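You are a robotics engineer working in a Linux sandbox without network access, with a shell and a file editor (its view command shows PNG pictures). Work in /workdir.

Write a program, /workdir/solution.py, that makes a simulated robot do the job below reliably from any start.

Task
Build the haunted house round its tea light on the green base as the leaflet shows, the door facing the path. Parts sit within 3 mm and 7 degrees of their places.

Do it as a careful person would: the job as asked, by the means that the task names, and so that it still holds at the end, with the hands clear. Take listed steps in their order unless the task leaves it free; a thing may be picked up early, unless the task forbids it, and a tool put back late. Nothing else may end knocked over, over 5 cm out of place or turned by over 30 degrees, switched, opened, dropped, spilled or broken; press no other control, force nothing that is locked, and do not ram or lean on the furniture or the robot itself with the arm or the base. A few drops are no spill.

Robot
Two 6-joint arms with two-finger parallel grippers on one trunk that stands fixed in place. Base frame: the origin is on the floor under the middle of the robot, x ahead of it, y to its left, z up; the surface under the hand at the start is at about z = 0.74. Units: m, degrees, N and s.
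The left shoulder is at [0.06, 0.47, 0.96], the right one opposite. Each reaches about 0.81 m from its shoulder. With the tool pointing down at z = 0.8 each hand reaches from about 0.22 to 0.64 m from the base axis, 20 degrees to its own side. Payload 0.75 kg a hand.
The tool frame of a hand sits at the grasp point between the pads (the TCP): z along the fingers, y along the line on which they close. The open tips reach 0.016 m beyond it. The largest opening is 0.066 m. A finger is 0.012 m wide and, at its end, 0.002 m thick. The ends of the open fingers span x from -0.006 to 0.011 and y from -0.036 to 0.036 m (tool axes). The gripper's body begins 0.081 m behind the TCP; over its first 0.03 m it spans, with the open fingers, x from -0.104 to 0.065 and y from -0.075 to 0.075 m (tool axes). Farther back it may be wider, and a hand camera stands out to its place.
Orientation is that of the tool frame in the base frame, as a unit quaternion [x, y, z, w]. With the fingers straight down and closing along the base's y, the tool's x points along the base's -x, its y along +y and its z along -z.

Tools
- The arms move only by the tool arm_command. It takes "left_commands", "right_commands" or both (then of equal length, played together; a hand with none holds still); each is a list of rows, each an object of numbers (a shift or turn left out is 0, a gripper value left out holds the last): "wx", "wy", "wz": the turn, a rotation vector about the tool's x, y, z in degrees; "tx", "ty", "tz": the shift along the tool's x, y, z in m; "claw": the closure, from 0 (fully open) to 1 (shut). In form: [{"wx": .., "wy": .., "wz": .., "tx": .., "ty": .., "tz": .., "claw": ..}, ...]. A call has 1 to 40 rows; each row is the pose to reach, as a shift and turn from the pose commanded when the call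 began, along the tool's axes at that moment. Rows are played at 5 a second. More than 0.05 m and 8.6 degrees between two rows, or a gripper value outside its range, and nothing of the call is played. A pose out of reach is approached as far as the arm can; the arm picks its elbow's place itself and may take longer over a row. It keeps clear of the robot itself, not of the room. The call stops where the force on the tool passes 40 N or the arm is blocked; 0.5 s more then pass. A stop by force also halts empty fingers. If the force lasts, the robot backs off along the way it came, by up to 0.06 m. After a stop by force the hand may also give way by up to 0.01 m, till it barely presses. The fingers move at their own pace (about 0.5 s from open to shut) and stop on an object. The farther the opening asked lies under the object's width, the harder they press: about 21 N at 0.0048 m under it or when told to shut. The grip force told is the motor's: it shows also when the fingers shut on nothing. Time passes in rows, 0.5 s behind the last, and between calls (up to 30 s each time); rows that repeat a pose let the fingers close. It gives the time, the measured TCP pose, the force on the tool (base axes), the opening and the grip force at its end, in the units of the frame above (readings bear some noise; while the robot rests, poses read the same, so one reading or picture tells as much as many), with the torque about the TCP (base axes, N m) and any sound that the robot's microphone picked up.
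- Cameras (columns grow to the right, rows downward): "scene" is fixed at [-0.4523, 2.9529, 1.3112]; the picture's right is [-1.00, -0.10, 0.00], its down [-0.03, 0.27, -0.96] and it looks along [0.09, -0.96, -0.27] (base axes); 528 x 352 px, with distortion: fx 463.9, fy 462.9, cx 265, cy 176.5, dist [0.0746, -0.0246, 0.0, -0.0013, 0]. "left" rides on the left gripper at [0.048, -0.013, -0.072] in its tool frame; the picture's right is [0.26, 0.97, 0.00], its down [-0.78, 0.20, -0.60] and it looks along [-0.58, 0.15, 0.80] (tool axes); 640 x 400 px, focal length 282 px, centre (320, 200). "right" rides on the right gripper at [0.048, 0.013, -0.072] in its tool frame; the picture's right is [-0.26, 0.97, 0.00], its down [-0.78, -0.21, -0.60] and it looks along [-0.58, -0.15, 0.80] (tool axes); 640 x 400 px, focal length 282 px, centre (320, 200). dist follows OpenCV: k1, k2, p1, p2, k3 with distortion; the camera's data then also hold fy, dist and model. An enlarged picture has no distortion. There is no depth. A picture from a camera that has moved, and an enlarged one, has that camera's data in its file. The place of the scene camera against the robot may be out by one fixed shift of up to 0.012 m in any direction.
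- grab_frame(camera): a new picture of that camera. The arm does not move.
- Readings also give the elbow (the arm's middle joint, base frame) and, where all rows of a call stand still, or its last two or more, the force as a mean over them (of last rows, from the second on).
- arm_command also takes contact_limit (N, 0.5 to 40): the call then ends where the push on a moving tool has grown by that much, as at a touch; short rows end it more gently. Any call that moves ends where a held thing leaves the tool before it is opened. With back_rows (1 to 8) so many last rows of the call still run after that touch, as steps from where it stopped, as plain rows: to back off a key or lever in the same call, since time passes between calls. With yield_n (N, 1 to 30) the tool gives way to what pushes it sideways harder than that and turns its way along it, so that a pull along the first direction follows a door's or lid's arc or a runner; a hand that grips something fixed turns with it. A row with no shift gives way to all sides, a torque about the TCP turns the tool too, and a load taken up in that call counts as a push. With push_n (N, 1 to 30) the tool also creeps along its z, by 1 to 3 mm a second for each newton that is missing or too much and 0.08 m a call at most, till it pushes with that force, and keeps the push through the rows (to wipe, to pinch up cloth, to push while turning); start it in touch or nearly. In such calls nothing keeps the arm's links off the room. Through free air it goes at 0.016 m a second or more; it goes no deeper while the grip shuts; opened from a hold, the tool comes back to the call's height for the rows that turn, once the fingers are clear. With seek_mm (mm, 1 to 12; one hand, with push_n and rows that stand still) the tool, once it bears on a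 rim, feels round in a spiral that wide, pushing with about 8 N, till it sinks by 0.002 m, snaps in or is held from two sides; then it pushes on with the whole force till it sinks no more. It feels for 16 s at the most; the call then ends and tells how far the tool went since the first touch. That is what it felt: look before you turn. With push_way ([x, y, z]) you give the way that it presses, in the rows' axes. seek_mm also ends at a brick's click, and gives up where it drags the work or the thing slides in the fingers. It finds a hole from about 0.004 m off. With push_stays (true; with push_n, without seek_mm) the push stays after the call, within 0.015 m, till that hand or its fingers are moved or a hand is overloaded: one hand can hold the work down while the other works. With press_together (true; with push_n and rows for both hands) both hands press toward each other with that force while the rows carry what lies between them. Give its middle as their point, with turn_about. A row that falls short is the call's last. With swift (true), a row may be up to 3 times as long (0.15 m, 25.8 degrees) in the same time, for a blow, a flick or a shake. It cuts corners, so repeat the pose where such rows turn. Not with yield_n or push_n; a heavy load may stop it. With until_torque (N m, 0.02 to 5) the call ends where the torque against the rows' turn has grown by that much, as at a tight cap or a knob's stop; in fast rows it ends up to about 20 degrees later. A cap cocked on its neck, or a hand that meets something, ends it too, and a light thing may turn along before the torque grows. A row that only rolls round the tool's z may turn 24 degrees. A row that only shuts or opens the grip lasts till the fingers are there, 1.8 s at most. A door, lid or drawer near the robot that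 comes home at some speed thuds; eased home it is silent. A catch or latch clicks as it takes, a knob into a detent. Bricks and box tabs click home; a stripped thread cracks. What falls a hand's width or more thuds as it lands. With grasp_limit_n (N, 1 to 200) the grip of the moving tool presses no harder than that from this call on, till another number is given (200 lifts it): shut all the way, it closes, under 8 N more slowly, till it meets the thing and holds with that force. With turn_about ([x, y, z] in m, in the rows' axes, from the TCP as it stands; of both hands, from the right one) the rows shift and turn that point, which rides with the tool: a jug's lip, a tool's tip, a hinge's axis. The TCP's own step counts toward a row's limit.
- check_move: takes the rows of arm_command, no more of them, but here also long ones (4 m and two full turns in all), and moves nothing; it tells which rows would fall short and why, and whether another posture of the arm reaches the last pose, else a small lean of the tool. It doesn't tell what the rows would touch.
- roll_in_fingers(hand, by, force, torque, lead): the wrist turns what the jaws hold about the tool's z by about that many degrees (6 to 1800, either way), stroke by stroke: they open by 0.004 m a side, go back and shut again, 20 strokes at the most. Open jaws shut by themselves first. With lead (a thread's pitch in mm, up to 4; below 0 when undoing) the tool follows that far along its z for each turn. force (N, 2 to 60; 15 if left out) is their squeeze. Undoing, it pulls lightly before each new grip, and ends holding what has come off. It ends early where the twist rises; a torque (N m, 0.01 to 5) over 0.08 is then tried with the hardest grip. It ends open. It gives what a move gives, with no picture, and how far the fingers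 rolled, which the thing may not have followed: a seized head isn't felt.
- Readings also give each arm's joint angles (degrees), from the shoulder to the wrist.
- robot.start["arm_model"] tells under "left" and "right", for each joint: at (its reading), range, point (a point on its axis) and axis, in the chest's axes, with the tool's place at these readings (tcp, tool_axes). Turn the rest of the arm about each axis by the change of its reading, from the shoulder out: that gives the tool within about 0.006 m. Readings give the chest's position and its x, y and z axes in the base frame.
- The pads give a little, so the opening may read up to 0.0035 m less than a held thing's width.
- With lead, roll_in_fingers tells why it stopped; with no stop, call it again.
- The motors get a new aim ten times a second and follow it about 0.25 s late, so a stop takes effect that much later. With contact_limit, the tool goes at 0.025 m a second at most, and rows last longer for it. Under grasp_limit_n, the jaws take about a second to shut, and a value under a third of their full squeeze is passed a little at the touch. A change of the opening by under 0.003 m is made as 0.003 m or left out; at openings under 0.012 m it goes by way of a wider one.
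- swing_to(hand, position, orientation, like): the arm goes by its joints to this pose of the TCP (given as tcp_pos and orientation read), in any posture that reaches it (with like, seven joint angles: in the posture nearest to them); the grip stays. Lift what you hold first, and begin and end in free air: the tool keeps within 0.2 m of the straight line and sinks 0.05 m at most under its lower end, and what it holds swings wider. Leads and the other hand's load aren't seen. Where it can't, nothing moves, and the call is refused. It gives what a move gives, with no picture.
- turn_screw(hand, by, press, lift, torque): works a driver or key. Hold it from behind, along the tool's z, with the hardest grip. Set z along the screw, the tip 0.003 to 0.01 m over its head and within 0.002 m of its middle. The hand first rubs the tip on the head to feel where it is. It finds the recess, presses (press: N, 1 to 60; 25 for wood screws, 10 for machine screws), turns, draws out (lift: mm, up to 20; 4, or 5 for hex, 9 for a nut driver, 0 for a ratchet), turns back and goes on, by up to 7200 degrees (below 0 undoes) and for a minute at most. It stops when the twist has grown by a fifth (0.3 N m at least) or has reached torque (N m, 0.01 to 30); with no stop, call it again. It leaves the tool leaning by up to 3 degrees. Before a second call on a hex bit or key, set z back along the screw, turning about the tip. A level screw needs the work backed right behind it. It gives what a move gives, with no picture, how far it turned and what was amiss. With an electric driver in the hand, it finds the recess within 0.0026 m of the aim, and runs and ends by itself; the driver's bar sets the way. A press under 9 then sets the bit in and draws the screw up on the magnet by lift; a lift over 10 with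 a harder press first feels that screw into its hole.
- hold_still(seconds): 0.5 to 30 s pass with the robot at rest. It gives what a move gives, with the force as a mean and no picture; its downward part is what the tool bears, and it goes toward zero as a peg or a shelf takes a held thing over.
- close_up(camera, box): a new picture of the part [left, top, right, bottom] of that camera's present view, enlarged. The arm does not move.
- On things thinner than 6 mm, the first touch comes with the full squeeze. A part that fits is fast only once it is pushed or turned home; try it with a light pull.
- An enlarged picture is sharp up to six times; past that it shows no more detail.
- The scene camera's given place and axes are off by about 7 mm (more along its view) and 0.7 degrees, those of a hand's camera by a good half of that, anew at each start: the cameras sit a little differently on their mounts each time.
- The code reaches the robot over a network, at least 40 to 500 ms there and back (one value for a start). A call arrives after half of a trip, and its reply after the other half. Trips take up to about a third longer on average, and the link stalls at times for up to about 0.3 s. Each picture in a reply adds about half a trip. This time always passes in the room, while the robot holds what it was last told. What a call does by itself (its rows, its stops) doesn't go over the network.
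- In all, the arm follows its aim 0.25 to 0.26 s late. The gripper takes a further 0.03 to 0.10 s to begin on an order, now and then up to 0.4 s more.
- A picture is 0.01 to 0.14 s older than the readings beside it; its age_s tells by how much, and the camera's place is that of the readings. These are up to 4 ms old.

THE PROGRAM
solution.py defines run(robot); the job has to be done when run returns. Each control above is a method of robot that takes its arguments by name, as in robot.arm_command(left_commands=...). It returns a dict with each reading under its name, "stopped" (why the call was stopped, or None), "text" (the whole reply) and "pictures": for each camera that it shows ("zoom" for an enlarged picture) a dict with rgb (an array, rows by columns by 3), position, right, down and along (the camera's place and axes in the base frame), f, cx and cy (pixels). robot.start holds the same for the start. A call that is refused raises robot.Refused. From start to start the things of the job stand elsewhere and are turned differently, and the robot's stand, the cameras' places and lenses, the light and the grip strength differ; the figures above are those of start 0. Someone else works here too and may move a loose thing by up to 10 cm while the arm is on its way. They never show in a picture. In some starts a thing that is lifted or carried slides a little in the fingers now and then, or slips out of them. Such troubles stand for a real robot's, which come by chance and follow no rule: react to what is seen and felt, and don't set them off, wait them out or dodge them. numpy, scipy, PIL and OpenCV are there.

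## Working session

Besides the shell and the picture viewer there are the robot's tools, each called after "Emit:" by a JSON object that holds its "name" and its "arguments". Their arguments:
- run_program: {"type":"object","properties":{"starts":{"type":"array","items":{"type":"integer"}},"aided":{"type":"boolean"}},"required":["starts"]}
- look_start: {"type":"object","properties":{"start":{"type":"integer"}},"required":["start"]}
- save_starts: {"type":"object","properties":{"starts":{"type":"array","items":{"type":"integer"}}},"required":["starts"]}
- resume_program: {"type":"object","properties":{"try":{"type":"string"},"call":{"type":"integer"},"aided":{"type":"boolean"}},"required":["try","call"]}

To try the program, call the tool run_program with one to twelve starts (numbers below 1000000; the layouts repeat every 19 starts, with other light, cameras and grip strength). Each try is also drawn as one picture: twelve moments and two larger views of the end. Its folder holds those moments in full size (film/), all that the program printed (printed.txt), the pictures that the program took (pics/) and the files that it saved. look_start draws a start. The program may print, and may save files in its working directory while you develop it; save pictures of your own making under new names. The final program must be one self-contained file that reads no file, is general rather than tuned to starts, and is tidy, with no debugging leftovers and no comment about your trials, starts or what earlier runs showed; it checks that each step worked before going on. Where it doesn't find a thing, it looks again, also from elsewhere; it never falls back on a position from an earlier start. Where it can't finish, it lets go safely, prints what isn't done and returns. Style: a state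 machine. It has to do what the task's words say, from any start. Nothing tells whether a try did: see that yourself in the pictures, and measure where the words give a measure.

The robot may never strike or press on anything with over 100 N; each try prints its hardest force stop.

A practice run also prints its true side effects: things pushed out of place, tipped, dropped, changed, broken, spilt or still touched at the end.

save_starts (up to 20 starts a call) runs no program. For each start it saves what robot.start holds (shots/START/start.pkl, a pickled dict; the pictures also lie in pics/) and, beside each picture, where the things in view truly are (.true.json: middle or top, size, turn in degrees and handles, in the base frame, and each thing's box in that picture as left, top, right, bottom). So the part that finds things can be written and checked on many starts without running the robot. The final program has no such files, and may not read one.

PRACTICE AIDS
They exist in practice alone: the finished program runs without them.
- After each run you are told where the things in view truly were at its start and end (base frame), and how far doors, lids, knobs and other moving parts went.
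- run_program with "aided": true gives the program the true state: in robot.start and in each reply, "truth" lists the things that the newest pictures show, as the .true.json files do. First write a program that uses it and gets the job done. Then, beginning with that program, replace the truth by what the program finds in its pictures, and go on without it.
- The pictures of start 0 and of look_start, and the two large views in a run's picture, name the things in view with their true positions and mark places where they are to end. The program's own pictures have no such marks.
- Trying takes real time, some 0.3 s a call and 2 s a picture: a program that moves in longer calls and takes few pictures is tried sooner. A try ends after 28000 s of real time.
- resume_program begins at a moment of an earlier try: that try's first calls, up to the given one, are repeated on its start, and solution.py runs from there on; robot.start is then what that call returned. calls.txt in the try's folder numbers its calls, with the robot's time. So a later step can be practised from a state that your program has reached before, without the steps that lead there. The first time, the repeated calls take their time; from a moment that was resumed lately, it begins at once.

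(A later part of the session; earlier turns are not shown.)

```bash
cd /workdir && wc -l src/* && cat src/build.sh && cat src/a_geo.py src/b_shape.py
```

```text
  120 src/a_geo.py
  146 src/b_shape.py
    3 src/build.sh
   96 src/c_body.py
  164 src/d_kit.py
  198 src/e_vis.py
  194 src/f_arm.py
   37 src/x_survey.py
   22 src/z_record.py
  980 total
#!/bin/bash
# build.sh [files after the core]  -> ../solution.py
cd /workdir/src; (cat a_geo.py; for f in b_shape.py c_body.py d_kit.py e_vis.py f_arm.py "$@"; do echo; echo; sed '0,/^#---/d' $f; done) > ../solution.py
"""Builds the haunted house on its green base with two arms and their hand cameras.

Things are found by fitting their edges in the pictures. The arms calibrate themselves on the
base, slide it to where both reach it, and then set in one part after another, in the order
of the leaflet. Lengths are in metres and angles in radians, but shapes are drawn in mm.
"""
import copy
import itertools

import cv2
import numpy as np
from numpy.lib.stride_tricks import sliding_window_view
from scipy.spatial import ConvexHull, Delaunay
from scipy.spatial.distance import cdist
from scipy.spatial.transform import Rotation

MM = 0.001
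DEG = np.pi / 180
TABLE = 0.74
UP = np.array([0.0, 0.0, 1.0])


# ---------------------------------------------------------------- frames

def rotation(axis, angle):
    R = np.zeros(np.shape(angle) + (3, 3))
    i, j = (axis + 1) % 3, (axis + 2) % 3
    R[..., axis, axis] = 1
    R[..., i, i] = R[..., j, j] = np.cos(angle)
    R[..., j, i], R[..., i, j] = np.sin(angle), -np.sin(angle)
    return R


def rx(angle):
    return rotation(0, angle)


def ry(angle):
    return rotation(1, angle)


def rz(angle):
    return rotation(2, angle)


def frame(R, p=(0, 0, 0)):
    T = np.zeros(np.broadcast_shapes(np.shape(R)[:-2], np.shape(p)[:-1]) + (4, 4))
    T[..., :3, :3], T[..., :3, 3], T[..., 3, 3] = R, p, 1
    return T


def shift(p):
    return frame(np.eye(3), p)


def raised(T, height):
    return shift(np.multiply.outer(height, UP)) @ T


def inv(T):
    R = np.swapaxes(T[..., :3, :3], -1, -2)
    return frame(R, -(R @ T[..., :3, 3:])[..., 0])


def apply(T, points):
    """The points as the frame T carries them; many frames give as many sets of points."""
    origin = T[:3, 3] if T.ndim == 2 else T[..., None, :3, 3]
    return np.asarray(points) @ np.swapaxes(T[..., :3, :3], -1, -2) + origin


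def twist(v):
    """The frame that is shifted by v[:3] and turned by the rotation vector v[3:]."""
    return frame(Rotation.from_rotvec(v[..., 3:]).as_matrix(), v[..., :3])


def untwist(T):
    return np.concatenate([T[..., :3, 3], Rotation.from_matrix(T[..., :3, :3]).as_rotvec()], -1)


def adjoint(T):
    """Turns a twist in T's own frame into one in the frame that T is given in."""
    R = T[:3, :3]
    return np.block([[R, np.cross(T[:3, 3], R.T).T], [np.zeros((3, 3)), R]])


def norm(v):
    return np.linalg.norm(v, axis=-1)


def unit(v):
    v = np.asarray(v, float)
    return v / np.maximum(norm(v), 1e-12)[..., None]


def yaw_of(T):
    return np.arctan2(T[..., 1, 0], T[..., 0, 0])


def lean_of(T):
    return np.arccos(np.clip(T[..., 2, 2], -1, 1))


def wrap(angle):
    return (angle + np.pi) % (2 * np.pi) - np.pi


def grid(*axes):
    """All combinations of these values, one a row."""
    return np.stack(np.meshgrid(*axes, indexing='ij'), -1).reshape(-1, len(axes))


def spread(shifts, turns):
    """The covariance of a pose from its deviations along and about x, y, z in mm and degrees."""
    return np.diag(np.square(np.r_[np.ones(3) * shifts * MM, np.ones(3) * turns * DEG]))


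def level_spread(pose, along, about, up=0.5, lean=0.2):
    """Such a covariance, in the pose's own frame, for deviations on the table."""
    R = adjoint(frame(pose[:3, :3].T))
    return R @ spread((along, along, up), (lean, lean, about)) @ R.T
from a_geo import *
#---
# ---------------------------------------------------------------- shapes

def rect(w, d, x=0.0, y=0.0, r=0.0):
    """The outline of a rectangle about (x, y), with corners rounded by r."""
    out = []
    for k, (sx, sy) in enumerate([(1, 1), (-1, 1), (-1, -1), (1, -1)]):
        for a in (k + np.linspace(0, 1, 5 if r else 1)) * np.pi / 2:
            out.append([x + sx * (w / 2 - r) + r * np.cos(a), y + sy * (d / 2 - r) + r * np.sin(a)])
    return np.array(out)


def circle(r, x=0.0, y=0.0, n=32):
    a = np.arange(n) * 2 * np.pi / n
    return np.c_[x + r * np.cos(a), y + r * np.sin(a)]


def arch(w, bottom, top, x=0.0):
    bow = circle(w / 2, x, top - w / 2, 20)[:11]
    return np.vstack([[x + w / 2, bottom], bow, [x - w / 2, bottom]])


def mirrored(half):
    """An outline from its right half, listed from the bottom up."""
    half = np.array(half, float)
    return np.vstack([half, half[half[:, 0] > 0][::-1] * [-1, 1]])


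def level(outline, z):
    return np.c_[outline, np.full(len(outline), float(z))]


def upright(outline, y):
    return np.c_[outline[:, 0], np.full(len(outline), float(y)), outline[:, 1]]


def area_normal(ring):
    return unit(np.cross(ring, np.roll(ring, -1, 0)).sum(0))


class Shape:
    """A body as edges to find in pictures and as convex lumps that hide and collide."""

    def __init__(self):
        self.edges = np.zeros((0, 4, 3))        # two ends and the normals of the two faces
        self.marked = np.zeros(0, bool)         # shows even where it is no outline
        self.lumps = []                         # corners of each
        self.planes, self.starts = np.zeros((0, 4)), []

    def add_edges(self, a, b, n1, n2, marked=None):
        rows = np.stack(np.broadcast_arrays(a * MM, b * MM, n1, n2), 1)
        if marked is None:
            marked = (rows[:, 2] * rows[:, 3]).sum(1) < np.cos(35 * DEG)
        self.edges = np.concatenate([self.edges, rows])
        self.marked = np.r_[self.marked, np.broadcast_to(marked, len(rows))]

    def add_lumps(self, lumps, planes, starts):
        self.starts += [len(self.planes) + k for k in starts]
        self.planes = np.vstack([self.planes, planes])
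        self.lumps += lumps
        self.corners = np.vstack(self.lumps)
        self.low, self.high = self.corners.min(0), self.corners.max(0)
        self.middle = (self.low + self.high) / 2
        self.radius = norm(self.corners - self.middle).max()
        return self

    def lump(self, *rings):
        points = np.vstack(rings) * MM
        hull = ConvexHull(points)
        box = np.r_[np.c_[np.eye(3), -points.max(0)], np.c_[-np.eye(3), points.min(0)]]
        planes = np.unique(np.r_[hull.equations, box].round(6), axis=0)
        return self.add_lumps([points[hull.vertices]], planes, [0])

    def loft(self, *rings, ends=(True, True), marked=None, convex=True):
        """The body through these outlines, which follow each other along their normal."""
        rings = np.array(rings)
        if area_normal(rings[0]) @ (rings[-1].mean(0) - rings[0].mean(0)) < 0:
            rings = rings[:, ::-1]
        ahead = np.roll(rings, -1, 1)
        sides = unit(np.cross(ahead[:-1] - rings[1:], ahead[1:] - rings[:-1]))
        faces = [-area_normal(rings[0])] + list(sides) + [area_normal(rings[-1])]
        for k in range(len(rings)):
            if (k > 0 or ends[0]) and (k < len(rings) - 1 or ends[1]):
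                self.add_edges(rings[k], ahead[k], faces[k], faces[k + 1], marked)
        for k, side in enumerate(sides):
            self.add_edges(rings[k], rings[k + 1], side, np.roll(side, 1, 0), marked)
        return self.lump(*rings) if convex else self

    def cutout(self, outline, thickness):
        """A flat figure that stands in the x-z plane."""
        front, back = upright(outline, -thickness / 2), upright(outline, thickness / 2)
        self.loft(front, back, convex=False)
        for corners in Delaunay(outline).simplices:
            middle = tuple(outline[corners].mean(0))
            if cv2.pointPolygonTest(outline.astype(np.float32), middle, True) > 0.05:
                self.lump(front[corners], back[corners])
        return self

    def mark(self, ring, normal=UP, closed=True):
        """An outline on a face: paint, or the rim of a socket."""
        a, b = (ring, np.roll(ring, -1, 0)) if closed else (ring[:-1], ring[1:])
        self.add_edges(a, b, normal, normal, True)
        return self

    def mark_faces(self, outline, y, turn=0.0, closed=True):
        """The same outline on the front and on the back."""
        for k in (-1, 1):
            self.mark(upright(outline, k * y) @ rz(turn).T, k * rz(turn)[:, 1], closed)
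        return self

    def join(self, other, pose):
        """Takes in another shape that stands at this pose."""
        edges = other.edges @ pose[:3, :3].T
        edges[:, :2] += pose[:3, 3]
        self.edges, self.marked = np.r_[self.edges, edges], np.r_[self.marked, other.marked]
        return self.add_lumps([apply(pose, c) for c in other.lumps], other.planes @ inv(pose), other.starts)

    def clearance(self, points, enough=0.06):
        """About how far these points lie outside the body, exactly only up to `enough`."""
        gap = np.maximum(self.low - points, points - self.high).max(-1)
        near = gap < enough
        if near.any():
            each = points[near] @ self.planes[:, :3].T + self.planes[:, 3]
            gap[near] = np.maximum.reduceat(each, self.starts, 1).min(1)
        return gap

    def hides(self, eye, points, margin):
        """Which points lie behind the body, grown by margin, as seen from eye."""
        rays = points - eye
        nearest = np.clip(rays @ (self.middle - eye) / (rays * rays).sum(1), 0, 1)
        hidden = norm(eye + nearest[:, None] * rays - self.middle) < self.radius + 2 * abs(margin)
        if hidden.any():
            rate = rays[hidden] @ self.planes[:, :3].T
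            rate[np.abs(rate) < 1e-12] = 1e-12
            t = (margin - self.planes[:, :3] @ eye - self.planes[:, 3]) / rate
            enter = np.maximum.reduceat(np.where(rate < 0, t, 0.0), self.starts, 1)
            leave = np.minimum.reduceat(np.where(rate > 0, t, 1.0), self.starts, 1)
            hidden[hidden] = (np.maximum(enter, 0) < np.minimum(leave, 1)).any(1)
        return hidden

    def filling(self, step):
        """Points of a grid of about that step which lie in the body."""
        counts = np.ceil((self.high - self.low) / step).astype(int)
        points = grid(*[np.linspace(a, b, 2 * n + 1)[1::2] for a, b, n in zip(self.low, self.high, counts)])
        return points[self.clearance(points) < 0]
```

```bash
cd /workdir && cat src/c_body.py src/d_kit.py
```

```text
from b_shape import *
#---
# ---------------------------------------------------------------- the robot's geometry

SIDES = ('left', 'right')
OUTWARD = {'left': 1, 'right': -1}
SHOULDER = {side: np.array([0.06, 0.47 * OUTWARD[side], 0.96]) for side in SIDES}
UPPER, UPPER_BEND, FORE, HAND = 0.3059, 11.22 * DEG, 0.3, 0.2
MOUNT = {'left': twist(np.r_[0.0483, -0.0129, -0.07245, np.radians([-31.16, -23.97, 72.44])]),
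         'right': twist(np.r_[0.0483, 0.0129, -0.07245, np.radians([-25.67, -33.42, 100.85])])}
FOCAL = 282.0
DOWN = np.diag([-1.0, 1.0, -1.0])
WIDEST = 0.066
PAD = np.array([0.003, 0.0, 0.008])             # where the fingers hold, in the tool's frame
FINGER = np.array([[16.4, -2, 8.5, 1], [-20, -14, 15.6, 17.6], [-45, -26, 26, 25], [-75, -26, 26, 25]])
JOINT_RANGE = np.radians([[-130, -90, 32, -168, 12, -168], [130, 66, 151, 168, 120, 168]])
JOINT_EASE = np.radians([10, 10, 26, 10, 22, 10])


def links(side, q):
    """The tool's frame, and for each joint a point on its axis and the axis' direction."""
    q = np.moveaxis(q, -1, 0)
    turned = rz(q[0])
    fore = turned @ ry(q[1] + q[2])
    rolled = fore @ rz(q[3])
    R = rolled @ ry(q[4]) @ rz(q[5])
    elbow = SHOULDER[side] + (turned @ ry(q[1] + UPPER_BEND))[..., 2] * UPPER
    wrist = elbow + fore[..., 2] * FORE
    shoulder = np.broadcast_to(SHOULDER[side], wrist.shape)
    axes = [turned[..., 2], turned[..., 1], turned[..., 1], fore[..., 2], rolled[..., 1], R[..., 2]]
    return (frame(R, wrist + HAND * R[..., 2]),
            np.stack([shoulder, shoulder, elbow, wrist, wrist, wrist], -2), np.stack(axes, -2))


def forward(side, q):
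    return links(side, q)[0]


def inverse(side, T):
    """Joint angles for tool frames, elbow up; the arm is stretched out where it can't reach."""
    w = T[..., :3, 3] - HAND * T[..., :3, 2] - SHOULDER[side]
    bend = np.arccos(np.clip(((w * w).sum(-1) - UPPER ** 2 - FORE ** 2) / (2 * UPPER * FORE), -1, 1))
    turn = np.arctan2(w[..., 1], w[..., 0])
    lift = np.arctan2(norm(w[..., :2]), w[..., 2]) - np.arctan2(FORE * np.sin(bend), UPPER + FORE * np.cos(bend))
    M = ry(-lift - bend) @ rz(-turn) @ T[..., :3, :3]
    return np.stack([turn, lift - UPPER_BEND, bend + UPPER_BEND, np.arctan2(M[..., 1, 2], M[..., 0, 2]),
                     lean_of(M), np.arctan2(M[..., 2, 1], -M[..., 2, 0])], -1)


def ease(q):
    """How well the arm works in these postures: 1 at best, below 0 where it doesn't."""
    return np.minimum((np.minimum(q - JOINT_RANGE[0], JOINT_RANGE[1] - q) / JOINT_EASE).min(-1), 1)


def motion(at, points, axes):
    """The twists, in the frame `at`, of unit turns about these axes: one column each."""
    R = at[:3, :3]
    return np.c_[np.cross(axes, at[:3, 3] - points) @ R, axes @ R].T


def sharpen(side, q, T):
    """Joint angles near q that give the tool frame T, which is read more finely than they are."""
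    tool, points, axes = links(side, q)
    scale = np.r_[1, 1, 1, [0.1] * 3]
    J = motion(tool, points, axes) * scale[:, None]
    return q + np.linalg.solve(J.T @ J + 1e-5 * np.eye(6), J.T @ (untwist(inv(tool) @ T) * scale))


def finger_shape(opening):
    """The fingers as they hide things from the cameras."""
    shape = Shape()
    for k in (-1, 1):
        rings = [level(rect(b - a, t, (a + b) / 2, k * (opening / MM + t) / 2), z) for z, a, b, t in FINGER]
        shape.lump(*rings[:2]).lump(*rings[1:])
    return shape


def hand_balls(opening):
    """Balls (x, y, z, radius) in the tool's frame that cover a hand with its two cameras."""
    balls = [(0, y, -96, 24) for y in np.linspace(-55, 55, 6)]
    balls += [(x, y, -101, 26) for x in (-35, -60, -82) for y in (-10, 10)]
    balls += [(56, -14, -84, 19), (56, 14, -84, 19), (30, 0, -96, 22), (0, 0, -130, 45), (0, 0, -165, 45)]
    for z in (16.4, 11, 5, -2, -10, -19, -29, -40, -52, -66):
        a, b, t = (np.interp(-z, -FINGER[:, 0], FINGER[:, k]) for k in (1, 2, 3))
        r = min(t / 2, 6)
        for x, y in grid(np.linspace(a + r / 2, b - r / 2, 3), np.unique([r, t - r])):
            balls += [(x, k * (opening / MM / 2 + y), min(z, 16.4 - r), r) for k in (-1, 1)]
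    return np.array(balls) * MM


def arm_balls(side, q, balls):
    """Where a hand's balls and those of its forearm are in these postures, and their radii."""
    tool, points, axes = links(side, q)
    back = np.arange(4)[:, None] * 0.06
    fore = points[..., None, 3, :] - back * axes[..., None, 3, :]
    return np.concatenate([apply(tool, balls[:, :3]), fore], -2), np.r_[balls[:, 3], [0.045] * len(back)]
from c_body import *
#---
# ---------------------------------------------------------------- the kit

def spot(x=0.0, y=0.0, z=0.0, turn=0.0):
    """A frame given in mm and degrees about z."""
    return frame(rz(turn * DEG), np.array([x, y, z]) * MM)


def pinch(width, x=0.0, y=0.0, z=0.0, turn=0.0, cost=0.0, most=180, least=0):
    """A place to hold a thing: the pads meet there along y, turned about z, and the hand
    may come in between `least` and `most` degrees from straight above."""
    tilts = [a for a in range(-170, 181, 10) if least <= abs(a) <= most]
    frames = [spot(x, y, z, turn) @ frame(ry(a * DEG) @ DOWN @ rz(flip)) @ shift(-PAD)
              for a in tilts for flip in (0, np.pi)]
    return [(T, width * MM, cost) for T in frames]


class Kind:
    """What all things of one kind share. Each stands on the origin of its frame, front to -y."""

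    def __init__(self, name, shape, colours, turns=1, pinches=(), entry=10):
        self.name, self.shape, self.colours = name, shape, colours
        self.turns = frame(rz(np.arange(turns) * 2 * np.pi / turns))     # leave it the same
        self.entry = entry * MM                 # how far it goes into its seat
        grips = sum(pinches, [])
        self.grips, self.widths, self.costs = (np.array([g[k] for g in grips]) for k in range(3))
        inner = shape.filling(10 * MM)
        outer = np.unique(np.r_[shape.corners, shape.edges[:, :2].mean(1)].round(3), axis=0)
        outer = outer[np.unique(np.floor(outer / (5 * MM)), axis=0, return_index=True)[1]]
        self.balls = np.r_[np.c_[inner, np.full(len(inner), 4 * MM)], np.c_[outer, np.full(len(outer), MM)]]


def peg(w, d, top):
    return [level(rect(w - 2.2, d - 2.2), 0), level(rect(w, d), 2.5), level(rect(w, d), top)]


def plate(w, d, r):
    return Shape().loft(level(rect(w, d, r=r), 0), level(rect(w, d, r=r), 14))


def base_kind():
    shape = plate(190, 150, 12)
    for x, y in grid((-36, 36), (-16, 56)):
        shape.mark(level(rect(17, 17, x, y), 14))
    shape.mark(level(circle(22.5, 0, 20), 18)).mark(level(circle(19.3, 0, 20), 18))
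    shape.lump(level(circle(22.5, 0, 20, 16), 13), level(circle(22.5, 0, 20, 16), 18))
    for x, y in ((0, -30), (3, -45), (-2, -60)):
        shape.mark(level(rect(22, 11, x, y, 3), 14.4))
    shape.mark(level(rect(19, 9, -66, -50), 14)).mark(level(rect(27, 9, 62, -50), 14))
    return Kind('base', shape, ['green'])


def post_rack_kind():
    shape = plate(170, 150, 5)
    for x in (10, 55):
        shape.mark(level(rect(13, 13, x, -58), 14))
    return Kind('post holder', shape, ['grey'])


def light_kind():
    shape = Shape()
    shape.loft(*[level(circle(r), z) for r, z in ((17.5, 0), (18.5, 1), (18.5, 16), (17.5, 17))], marked=False)
    flame = ((2.3, 17), (4.3, 22.3), (3.7, 27.9), (0.6, 36))
    shape.loft(*[level(circle(r, n=12), z) for r, z in flame], marked=False)
    pinches = [pinch(37, z=z, turn=a, most=60) for a in range(0, 180, 15) for z in (15.5, 17.5)]
    return Kind('tea light', shape, ['cream', 'yellow'], 24, pinches, 4)


def post_kind():
    shape = Shape().loft(*peg(16, 16, 10), ends=(True, False))
    for w, x, y in [(8, 0, 0)] + [(5.1, x, y) for x, y in grid((-5.45, 5.45), (-5.45, 5.45))]:
        rings = [level(rect(w - less, w - less, x, y), z) for less, z in ((0, 10), (0, 74.1), (2.4, 76))]
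        shape.loft(*rings, ends=(False, True))
    pinches = [pinch(16, z=z, turn=a, cost=cost) for a in (0, 90) for z, cost in ((62, 0), (68, 0.05), (45, 0.2))]
    return Kind('post', shape, ['dark'], 4, pinches)


def wall_kind():
    shape = Shape().loft(level(rect(63, 5), 0), level(rect(63, 5), 64))
    for x in (-12, 12):
        shape.mark_faces(arch(19, 16, 50, x), 2.7)
    return Kind('window wall', shape, ['purple', 'yellow'], 2, [pinch(5, z=55), pinch(5, z=59, cost=0.1)], 66)


def door_kind():
    doorway = arch(24, 0, 42.2)
    shape = Shape().cutout(np.vstack([doorway, [[-31.5, 0], [-31.5, 64], [31.5, 64], [31.5, 0]]]), 5)
    shape.mark_faces(arch(28, 0, 44.2), 2.7, closed=False)
    return Kind('door wall', shape, ['purple', 'orange'], 2, [pinch(5, z=55), pinch(5, z=59, cost=0.1)], 66)


def storey_kind():
    skirt, box = rect(100, 100), rect(58, 44)
    shape = Shape().loft(level(skirt, 0), level(skirt, 9), level(box, 19))
    shape.loft(level(box, 19), level(box, 53.7), level(rect(55, 41), 56), ends=(False, True))
    for x in (-16, 0, 16):
        shape.mark_faces(arch(9, 26, 44, x), 22.2)
    shape.mark_faces(arch(9, 26, 44), 29.2, 90 * DEG).mark(level(rect(89.5, 89.5), 0), -UP)
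    pinches = [pinch(44, z=44), pinch(58, z=44, turn=90, cost=0.25)]
    return Kind('upper storey', shape, ['purple', 'dark', 'yellow'], 2, pinches, 6)


def roof_kind():
    eaves, ridge = rect(78, 56), rect(78, 20)
    shape = Shape().loft(level(eaves, 0), level(eaves, 9), level(ridge, 26))
    shape.loft(level(ridge, 26), level(ridge, 36), ends=(False, True))
    for w, d, x in ((13, 13, -26), (15, 9, 0), (13, 13, 26)):
        shape.mark(level(rect(w, d, x), 36))
    shape.mark(level(rect(59, 45), 0), -UP)
    pinches = [pinch(20, z=34), pinch(56, z=11, cost=0.3)]
    return Kind('roof', shape, ['dark', 'grey'], 2, pinches, 6)


def chimney_kind():
    shape = Shape().loft(*peg(12, 12, 22), ends=(True, False))
    shape.loft(level(rect(15, 15), 22), level(rect(15, 15), 31.7)).mark(level(rect(9.6, 9.6), 32))
    return Kind('chimney', shape, ['red'], 4, [pinch(15, z=27, turn=a) for a in (0, 90)])


def bat_kind():
    wing = [(4.5, 11), (4.5, 42), (5, 44), (9, 42.6), (13, 48.4), (19, 47.4), (21, 53.4), (26, 58.2),
            (13, 62), (4.9, 54.3), (4.5, 62), (0, 57.3)]
    shape = Shape().loft(*peg(14, 8, 11)).cutout(mirrored(wing), 8)
    for x in (-2.2, 2.2):
        shape.mark_faces(circle(1.3, x, 53.4, 8), 4.2)
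    return Kind('bat', shape, ['dark'], 1, [pinch(8, z=47)])


def tree_kind():
    outline = [(9, 11), (4.5, 37), (15.8, 46.6), (15.8, 48.4), (21.8, 57.9), (21.4, 59.7), (18.7, 59.6),
               (12.6, 50), (2.9, 42.7), (5.3, 66), (4.8, 67.8), (1.5, 67.9), (0.8, 65.5), (-1.8, 42.4),
               (-10.1, 50.6), (-11.3, 63.7), (-14.4, 63.4), (-14, 52.5), (-22.2, 54.2), (-22.4, 51.4),
               (-16.4, 49.2), (-4.5, 37), (-9, 11)]
    shape = Shape().loft(*peg(18, 8, 11), ends=(True, False)).cutout(np.array(outline), 8)
    return Kind('tree', shape, ['brown'], 1, [pinch(8, z=38), pinch(8, z=44, cost=0.1)])


def stone_kind():
    shape = Shape().loft(*peg(26, 8, 3), ends=(True, False)).cutout(arch(26, 2.5, 44), 8)
    cross = [(1.3, 19.6), (1.3, 31.6), (6.5, 31.6), (6.5, 34.4), (1.3, 34.4), (1.3, 38.5)]
    shape.mark_faces(mirrored(cross), 4.1)
    return Kind('gravestone', shape, ['grey'], 1, [pinch(8, z=33), pinch(8, z=38, cost=0.1)])


BASE, POST_RACK, WALL_RACK = base_kind(), post_rack_kind(), Kind('wall holder', plate(82, 130, 5), ['grey'])
LIGHT, POST, WALL, DOOR = light_kind(), post_kind(), wall_kind(), door_kind()
STOREY, ROOF, CHIMNEY = storey_kind(), roof_kind(), chimney_kind()
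BAT, TREE, STONE = bat_kind(), tree_kind(), stone_kind()

RACKED = {POST_RACK: [(POST, spot(x, 58, 4)) for x in (-66, -22, 22, 66)]
          + [(TREE, spot(-45, 0, 4)), (BAT, spot(40, 0, 4)), (STONE, spot(-55, -58, 4))],
          WALL_RACK: [(DOOR, spot(0, -48, 4))] + [(WALL, spot(0, y, 4)) for y in (-16, 16, 48)]}

# The leaflet's steps: each part, what it rests on, and where.
LEAFLET = [[(LIGHT, BASE, spot(0, 20, 14))],
           [(POST, BASE, spot(x, y, 4)) for x, y in grid((-36, 36), (-16, 56))],
           [(WALL, BASE, spot(x, y, 14, a)) for x, y, a in ((-36, 20, 90), (0, 56, 0), (36, 20, 90))],
           [(DOOR, BASE, spot(0, -16, 14))],
           [(STOREY, BASE, spot(0, 20, 74))],
           [(ROOF, STOREY, spot(0, 0, 50))],
           [(CHIMNEY, ROOF, spot(x, 0, 26)) for x in (-26, 26)],
           [(BAT, ROOF, spot(0, 0, 26))],
           [(TREE, BASE, spot(-66, -50, 4)), (STONE, BASE, spot(62, -50, 4))]]
```

```bash
cd /workdir && cat src/e_vis.py
```

```text
from d_kit import *
#---
# ---------------------------------------------------------------- pictures

class View:
    """What a hand camera sees from one pose of its tool."""

    def __init__(self, tool, mount, fingers):
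        self.f, self.centre, self.size = FOCAL, np.array([319.5, 199.5]), np.array([640, 400])
        self.fingers, self.blockers = fingers, []
        self.put(tool, mount)

    def put(self, tool, mount):
        self.tool, self.camera = tool, tool @ mount
        self.eye, self.inward = self.camera[:3, 3], inv(self.camera)

    def among(self, blockers):
        """The same view with these (shape, pose) in the way."""
        view = copy.copy(self)
        view.blockers = blockers
        return view

    def project(self, points):
        P = apply(self.inward, points)
        return P[..., :2] / np.maximum(P[..., 2:], 1e-3) * self.f + self.centre

    def onto(self, uv, point, normal=UP):
        """Where the rays through these pixels meet a plane."""
        xy = (np.asarray(uv, float) - self.centre) / self.f
        rays = xy @ self.camera[:3, :2].T + self.camera[:3, 2]
        return self.eye + rays * ((point - self.eye) @ normal / (rays @ normal))[..., None]

    def scale(self, point):
        """Pixels to the metre at this point."""
        return self.f / max(apply(self.inward, point)[2], 0.02)

    def sees(self, points):
        uv = self.project(points)
        seen = ((uv >= 3) & (uv <= self.size - 4)).all(-1) & (apply(self.inward, points)[:, 2] > 0.02)
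        for shape, pose in [(self.fingers, self.tool)] + self.blockers:
            if seen.any():
                back = inv(pose)
                margin = MM if shape is self.fingers else 0.2 * MM
                seen[seen] = ~shape.hides(apply(back, self.eye), apply(back, points[seen]), margin)
        return seen

    def edge_points(self, shape, pose, spacing=6.0):
        """Points on the shape's visible edges (own frame), their normals in the picture,
        and whether they lie on its outline, where the normal points outward."""
        eye = apply(inv(pose), self.eye)
        a, b, n1, n2 = shape.edges.transpose(1, 0, 2)
        sight = unit(eye - (a + b) / 2)
        f1, f2 = (n1 * sight).sum(1), (n2 * sight).sum(1)
        outline = (f1 > 0) != (f2 > 0)
        shown = outline | (shape.marked & (np.minimum(f1, f2) > 0.1))
        run = self.project(apply(pose, b)) - self.project(apply(pose, a))
        due = np.where(shown & (norm(run) > 0.7), np.minimum(norm(run), 1500) / spacing, 0)
        count = np.diff(np.r_[0, np.cumsum(due)].round()).astype(int)
        k = np.repeat(np.arange(len(a)), count)
        s = (np.arange(len(k)) - np.repeat(np.cumsum(count) - count, count) + 0.5) / count[k]
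        points = a[k] + s[:, None] * (b - a)[k]
        seen = self.sees(apply(pose, points))
        seen[seen] = ~shape.hides(eye, points[seen], -0.3 * MM)
        k, points = k[seen], points[seen]
        normals = unit(run)[k][:, ::-1] * [1, -1]
        outward = self.project(apply(pose, points + 1e-4 * (n1 + n2)[k])) - self.project(apply(pose, points))
        normals[(outward * normals).sum(1) < 0] *= -1
        return points, normals, outline[k]

    def rates(self, pose, points, normals):
        """How fast these edge points move along their normals as the pose is twisted."""
        seen = self.inward @ pose
        P = apply(seen, points)
        grad = np.c_[normals, -(P[:, :2] * normals).sum(1) / P[:, 2]] * (self.f / P[:, 2:]) @ seen[:3, :3]
        return np.c_[grad, np.cross(points, grad)]

    def jitter(self, pose):
        """The covariance that the doubt about the camera's own pose lends to a pose seen by it."""
        lever = adjoint(inv(pose) @ self.camera)
        return lever @ spread(0.2, 0.05) @ lever.T


class Picture(View):
    def __init__(self, data, side, q, tool, mount, fingers):
        super().__init__(tool, mount, fingers)
        self.side, self.q = side, q
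        self.rgb = np.ascontiguousarray(np.asarray(data['rgb'])[..., :3])
        self.f, self.centre = float(data['f']), np.array([data['cx'], data['cy']], float) - 0.5
        self.size = np.array(self.rgb.shape[1::-1])
        self.smooth = cv2.GaussianBlur(self.rgb.astype(np.float32), (0, 0), 0.8)

    def colour_at(self, uv):
        return cv2.remap(self.smooth, uv.astype(np.float32), None, cv2.INTER_LINEAR, borderMode=cv2.BORDER_REPLICATE)

    def mask(self, colours):
        r, g, b = np.moveaxis(self.smooth, -1, 0)
        return (g > 1.2 * r) & (g > 1.3 * b) & (g > 25)

    def blobs(self, colours, least):
        """The middles and areas (px) of the patches of these colours, largest first."""
        _, _, stats, middles = cv2.connectedComponentsWithStats(self.mask(colours).astype(np.uint8))
        return [(middles[k], stats[k, 4]) for k in np.argsort(-stats[:, 4]) if k and stats[k, 4] >= least]

    def steps(self, uv, normals, reach):
        """The strongest steps of colour across each point: offsets (px) and strengths."""
        t = np.arange(-reach - 2, reach + 3.0)
        line = uv[:, None] + t[:, None] * normals[:, None]
        colour = sum(self.colour_at(line + k * normals[:, None, ::-1] * [1, -1]) for k in (-1.5, 0, 1.5)) / 3
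        g = norm(colour[:, 2:] - colour[:, :-2]) / 2
        left, mid, right = g[:, :-2], g[:, 1:-1], g[:, 2:]
        peak = np.where((mid > left) & (mid >= right) & (mid > 1.5), mid, 0)
        offset = t[2:-2] + 0.5 * (left - right) / np.minimum(left - 2 * mid + right, -1e-6)
        best = np.argsort(-peak, 1)[:, :4]
        return np.take_along_axis(offset, best, 1), np.take_along_axis(peak, best, 1)


class Fit:
    """A pose fitted to edges, its covariance, and how many edge points were looked for and met."""

    def __init__(self, pose, cov, count=0, met=0):
        self.pose, self.cov, self.count, self.met = pose, cov, count, met
        self.share = met / max(count, 1)


def fit_edges(picture, shape, start, cov, reaches=(6, 4, 3), expected=None):
    """Moves the pose till the shape's edges lie on the picture's; cov is that of the expected pose."""
    pose, prior = start, np.linalg.inv(cov)
    expected = start if expected is None else expected
    spacing = np.clip(shape.radius * picture.scale(apply(pose, shape.middle)) / 12, 2, 6)
    for reach in reaches:
        points, normals, _ = picture.edge_points(shape, pose, spacing)
        if len(points) < 6:
            return Fit(start, cov)
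        uv = picture.project(apply(pose, points))
        offsets, strengths = picture.steps(uv, normals, reach)
        trust = strengths / (strengths + 5) * np.sqrt(strengths / np.maximum(strengths[:, :1], 1e-6))
        each = np.arange(len(points))
        for scale in np.array([1.3, 1.0, 0.75, 0.55, 0.5]) * reach:
            errors = ((picture.project(apply(pose, points)) - uv) * normals).sum(1)[:, None] - offsets
            weights = trust * np.clip(1 - (errors / scale) ** 2, 0, 1) ** 2
            e, w = errors[each, weights.argmax(1)], weights.max(1)
            J = picture.rates(pose, points, normals)
            weighted = J.T * w * spacing / 1.5 / scale ** 2
            info = weighted @ J + prior
            pose = pose @ twist(-np.linalg.solve(info, weighted @ e + prior @ untwist(inv(expected) @ pose)))
    return Fit(pose, np.linalg.inv(info), len(e), int(((w > 0.08) & (np.abs(e) < 1.2)).sum()))


def search(picture, shape, colours, poses, window, normal=UP):
    """Slides the shape over a plane by up to `window` from each of these poses, which lie
    together. Returns (score, pose) for each, the best first."""
    middle = apply(poses[0], shape.middle)
    scale = picture.scale(middle)
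    cell = max(1.0, shape.radius * scale / 32)
    n = int(np.ceil(window * scale / cell))
    half = int(1.6 * shape.radius * scale / cell) + 5
    corner = picture.project(middle) - (half + n) * cell
    if not np.all(np.abs(corner) < 3000):
        return []
    warp = np.c_[np.eye(2), -corner] / cell
    size = (2 * (half + n) + 1,) * 2
    small, tint = (cv2.warpAffine(cv2.GaussianBlur(image, (0, 0), 0.45 * cell), warp, size,
                                  borderMode=cv2.BORDER_REPLICATE)
                   for image in (picture.smooth, picture.mask(colours).astype(np.float32)))
    gy, gx = np.gradient(small, axis=(0, 1))
    across = np.array([norm(gx * np.cos(a) + gy * np.sin(a)) for a in np.arange(8) * np.pi / 8], np.float32)
    most = across.max(0) + 1e-6
    answers = [cv2.blur(cv2.dilate(a, np.ones((3, 3))), (3, 3)) for a in (across / most) ** 8 * most ** 2 / (most ** 2 + 25)]
    windows = sliding_window_view(np.array(answers + [tint]), (2 * n + 1,) * 2, (1, 2))

    def mean(layer, at):
        u, v = np.clip(at.round().astype(int) - n, 0, 2 * half).T
        return windows[layer, v, u].sum(0) / (len(at) + 6)

    found = []
    for pose in poses:
        points, normals, outline = picture.edge_points(shape, pose, 2.5 * cell)
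        at = (picture.project(apply(pose, points)) - corner) / cell
        way = np.round(np.arctan2(normals[:, 1], normals[:, 0]) * 8 / np.pi).astype(int) % 8
        score = mean(way, at) + 0.4 * mean(8, (at - 1.5 * normals)[outline]) - 0.2 * mean(8, (at + 2 * normals)[outline])
        v, u = np.unravel_index(score.argmax(), score.shape)
        here = apply(pose, shape.middle)
        there = picture.onto(picture.project(here) + (np.array([u, v]) - n) * cell, here, normal)
        found.append((float(score.max()), shift(there - here) @ pose))
    return sorted(found, key=lambda f: -f[0])


def reaches_for(picture, shape, pose):
    """How far to look for edges after a search, in pixels, pass by pass."""
    first = int(np.clip(shape.radius * picture.scale(apply(pose, shape.middle)) / 10, 4, 18))
    return first, (first + 4) // 2, 4, 3


def find(picture, shape, colours, poses, window, cov, normal=UP, tries=3):
    """The fits that the best places of a search lead to, the best first."""
    fits = [fit_edges(picture, shape, pose, cov, reaches_for(picture, shape, pose))
            for _, pose in search(picture, shape, colours, poses, window, normal)[:tries]]
    return sorted(fits, key=lambda fit: -fit.met / (fit.count + 10))
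```

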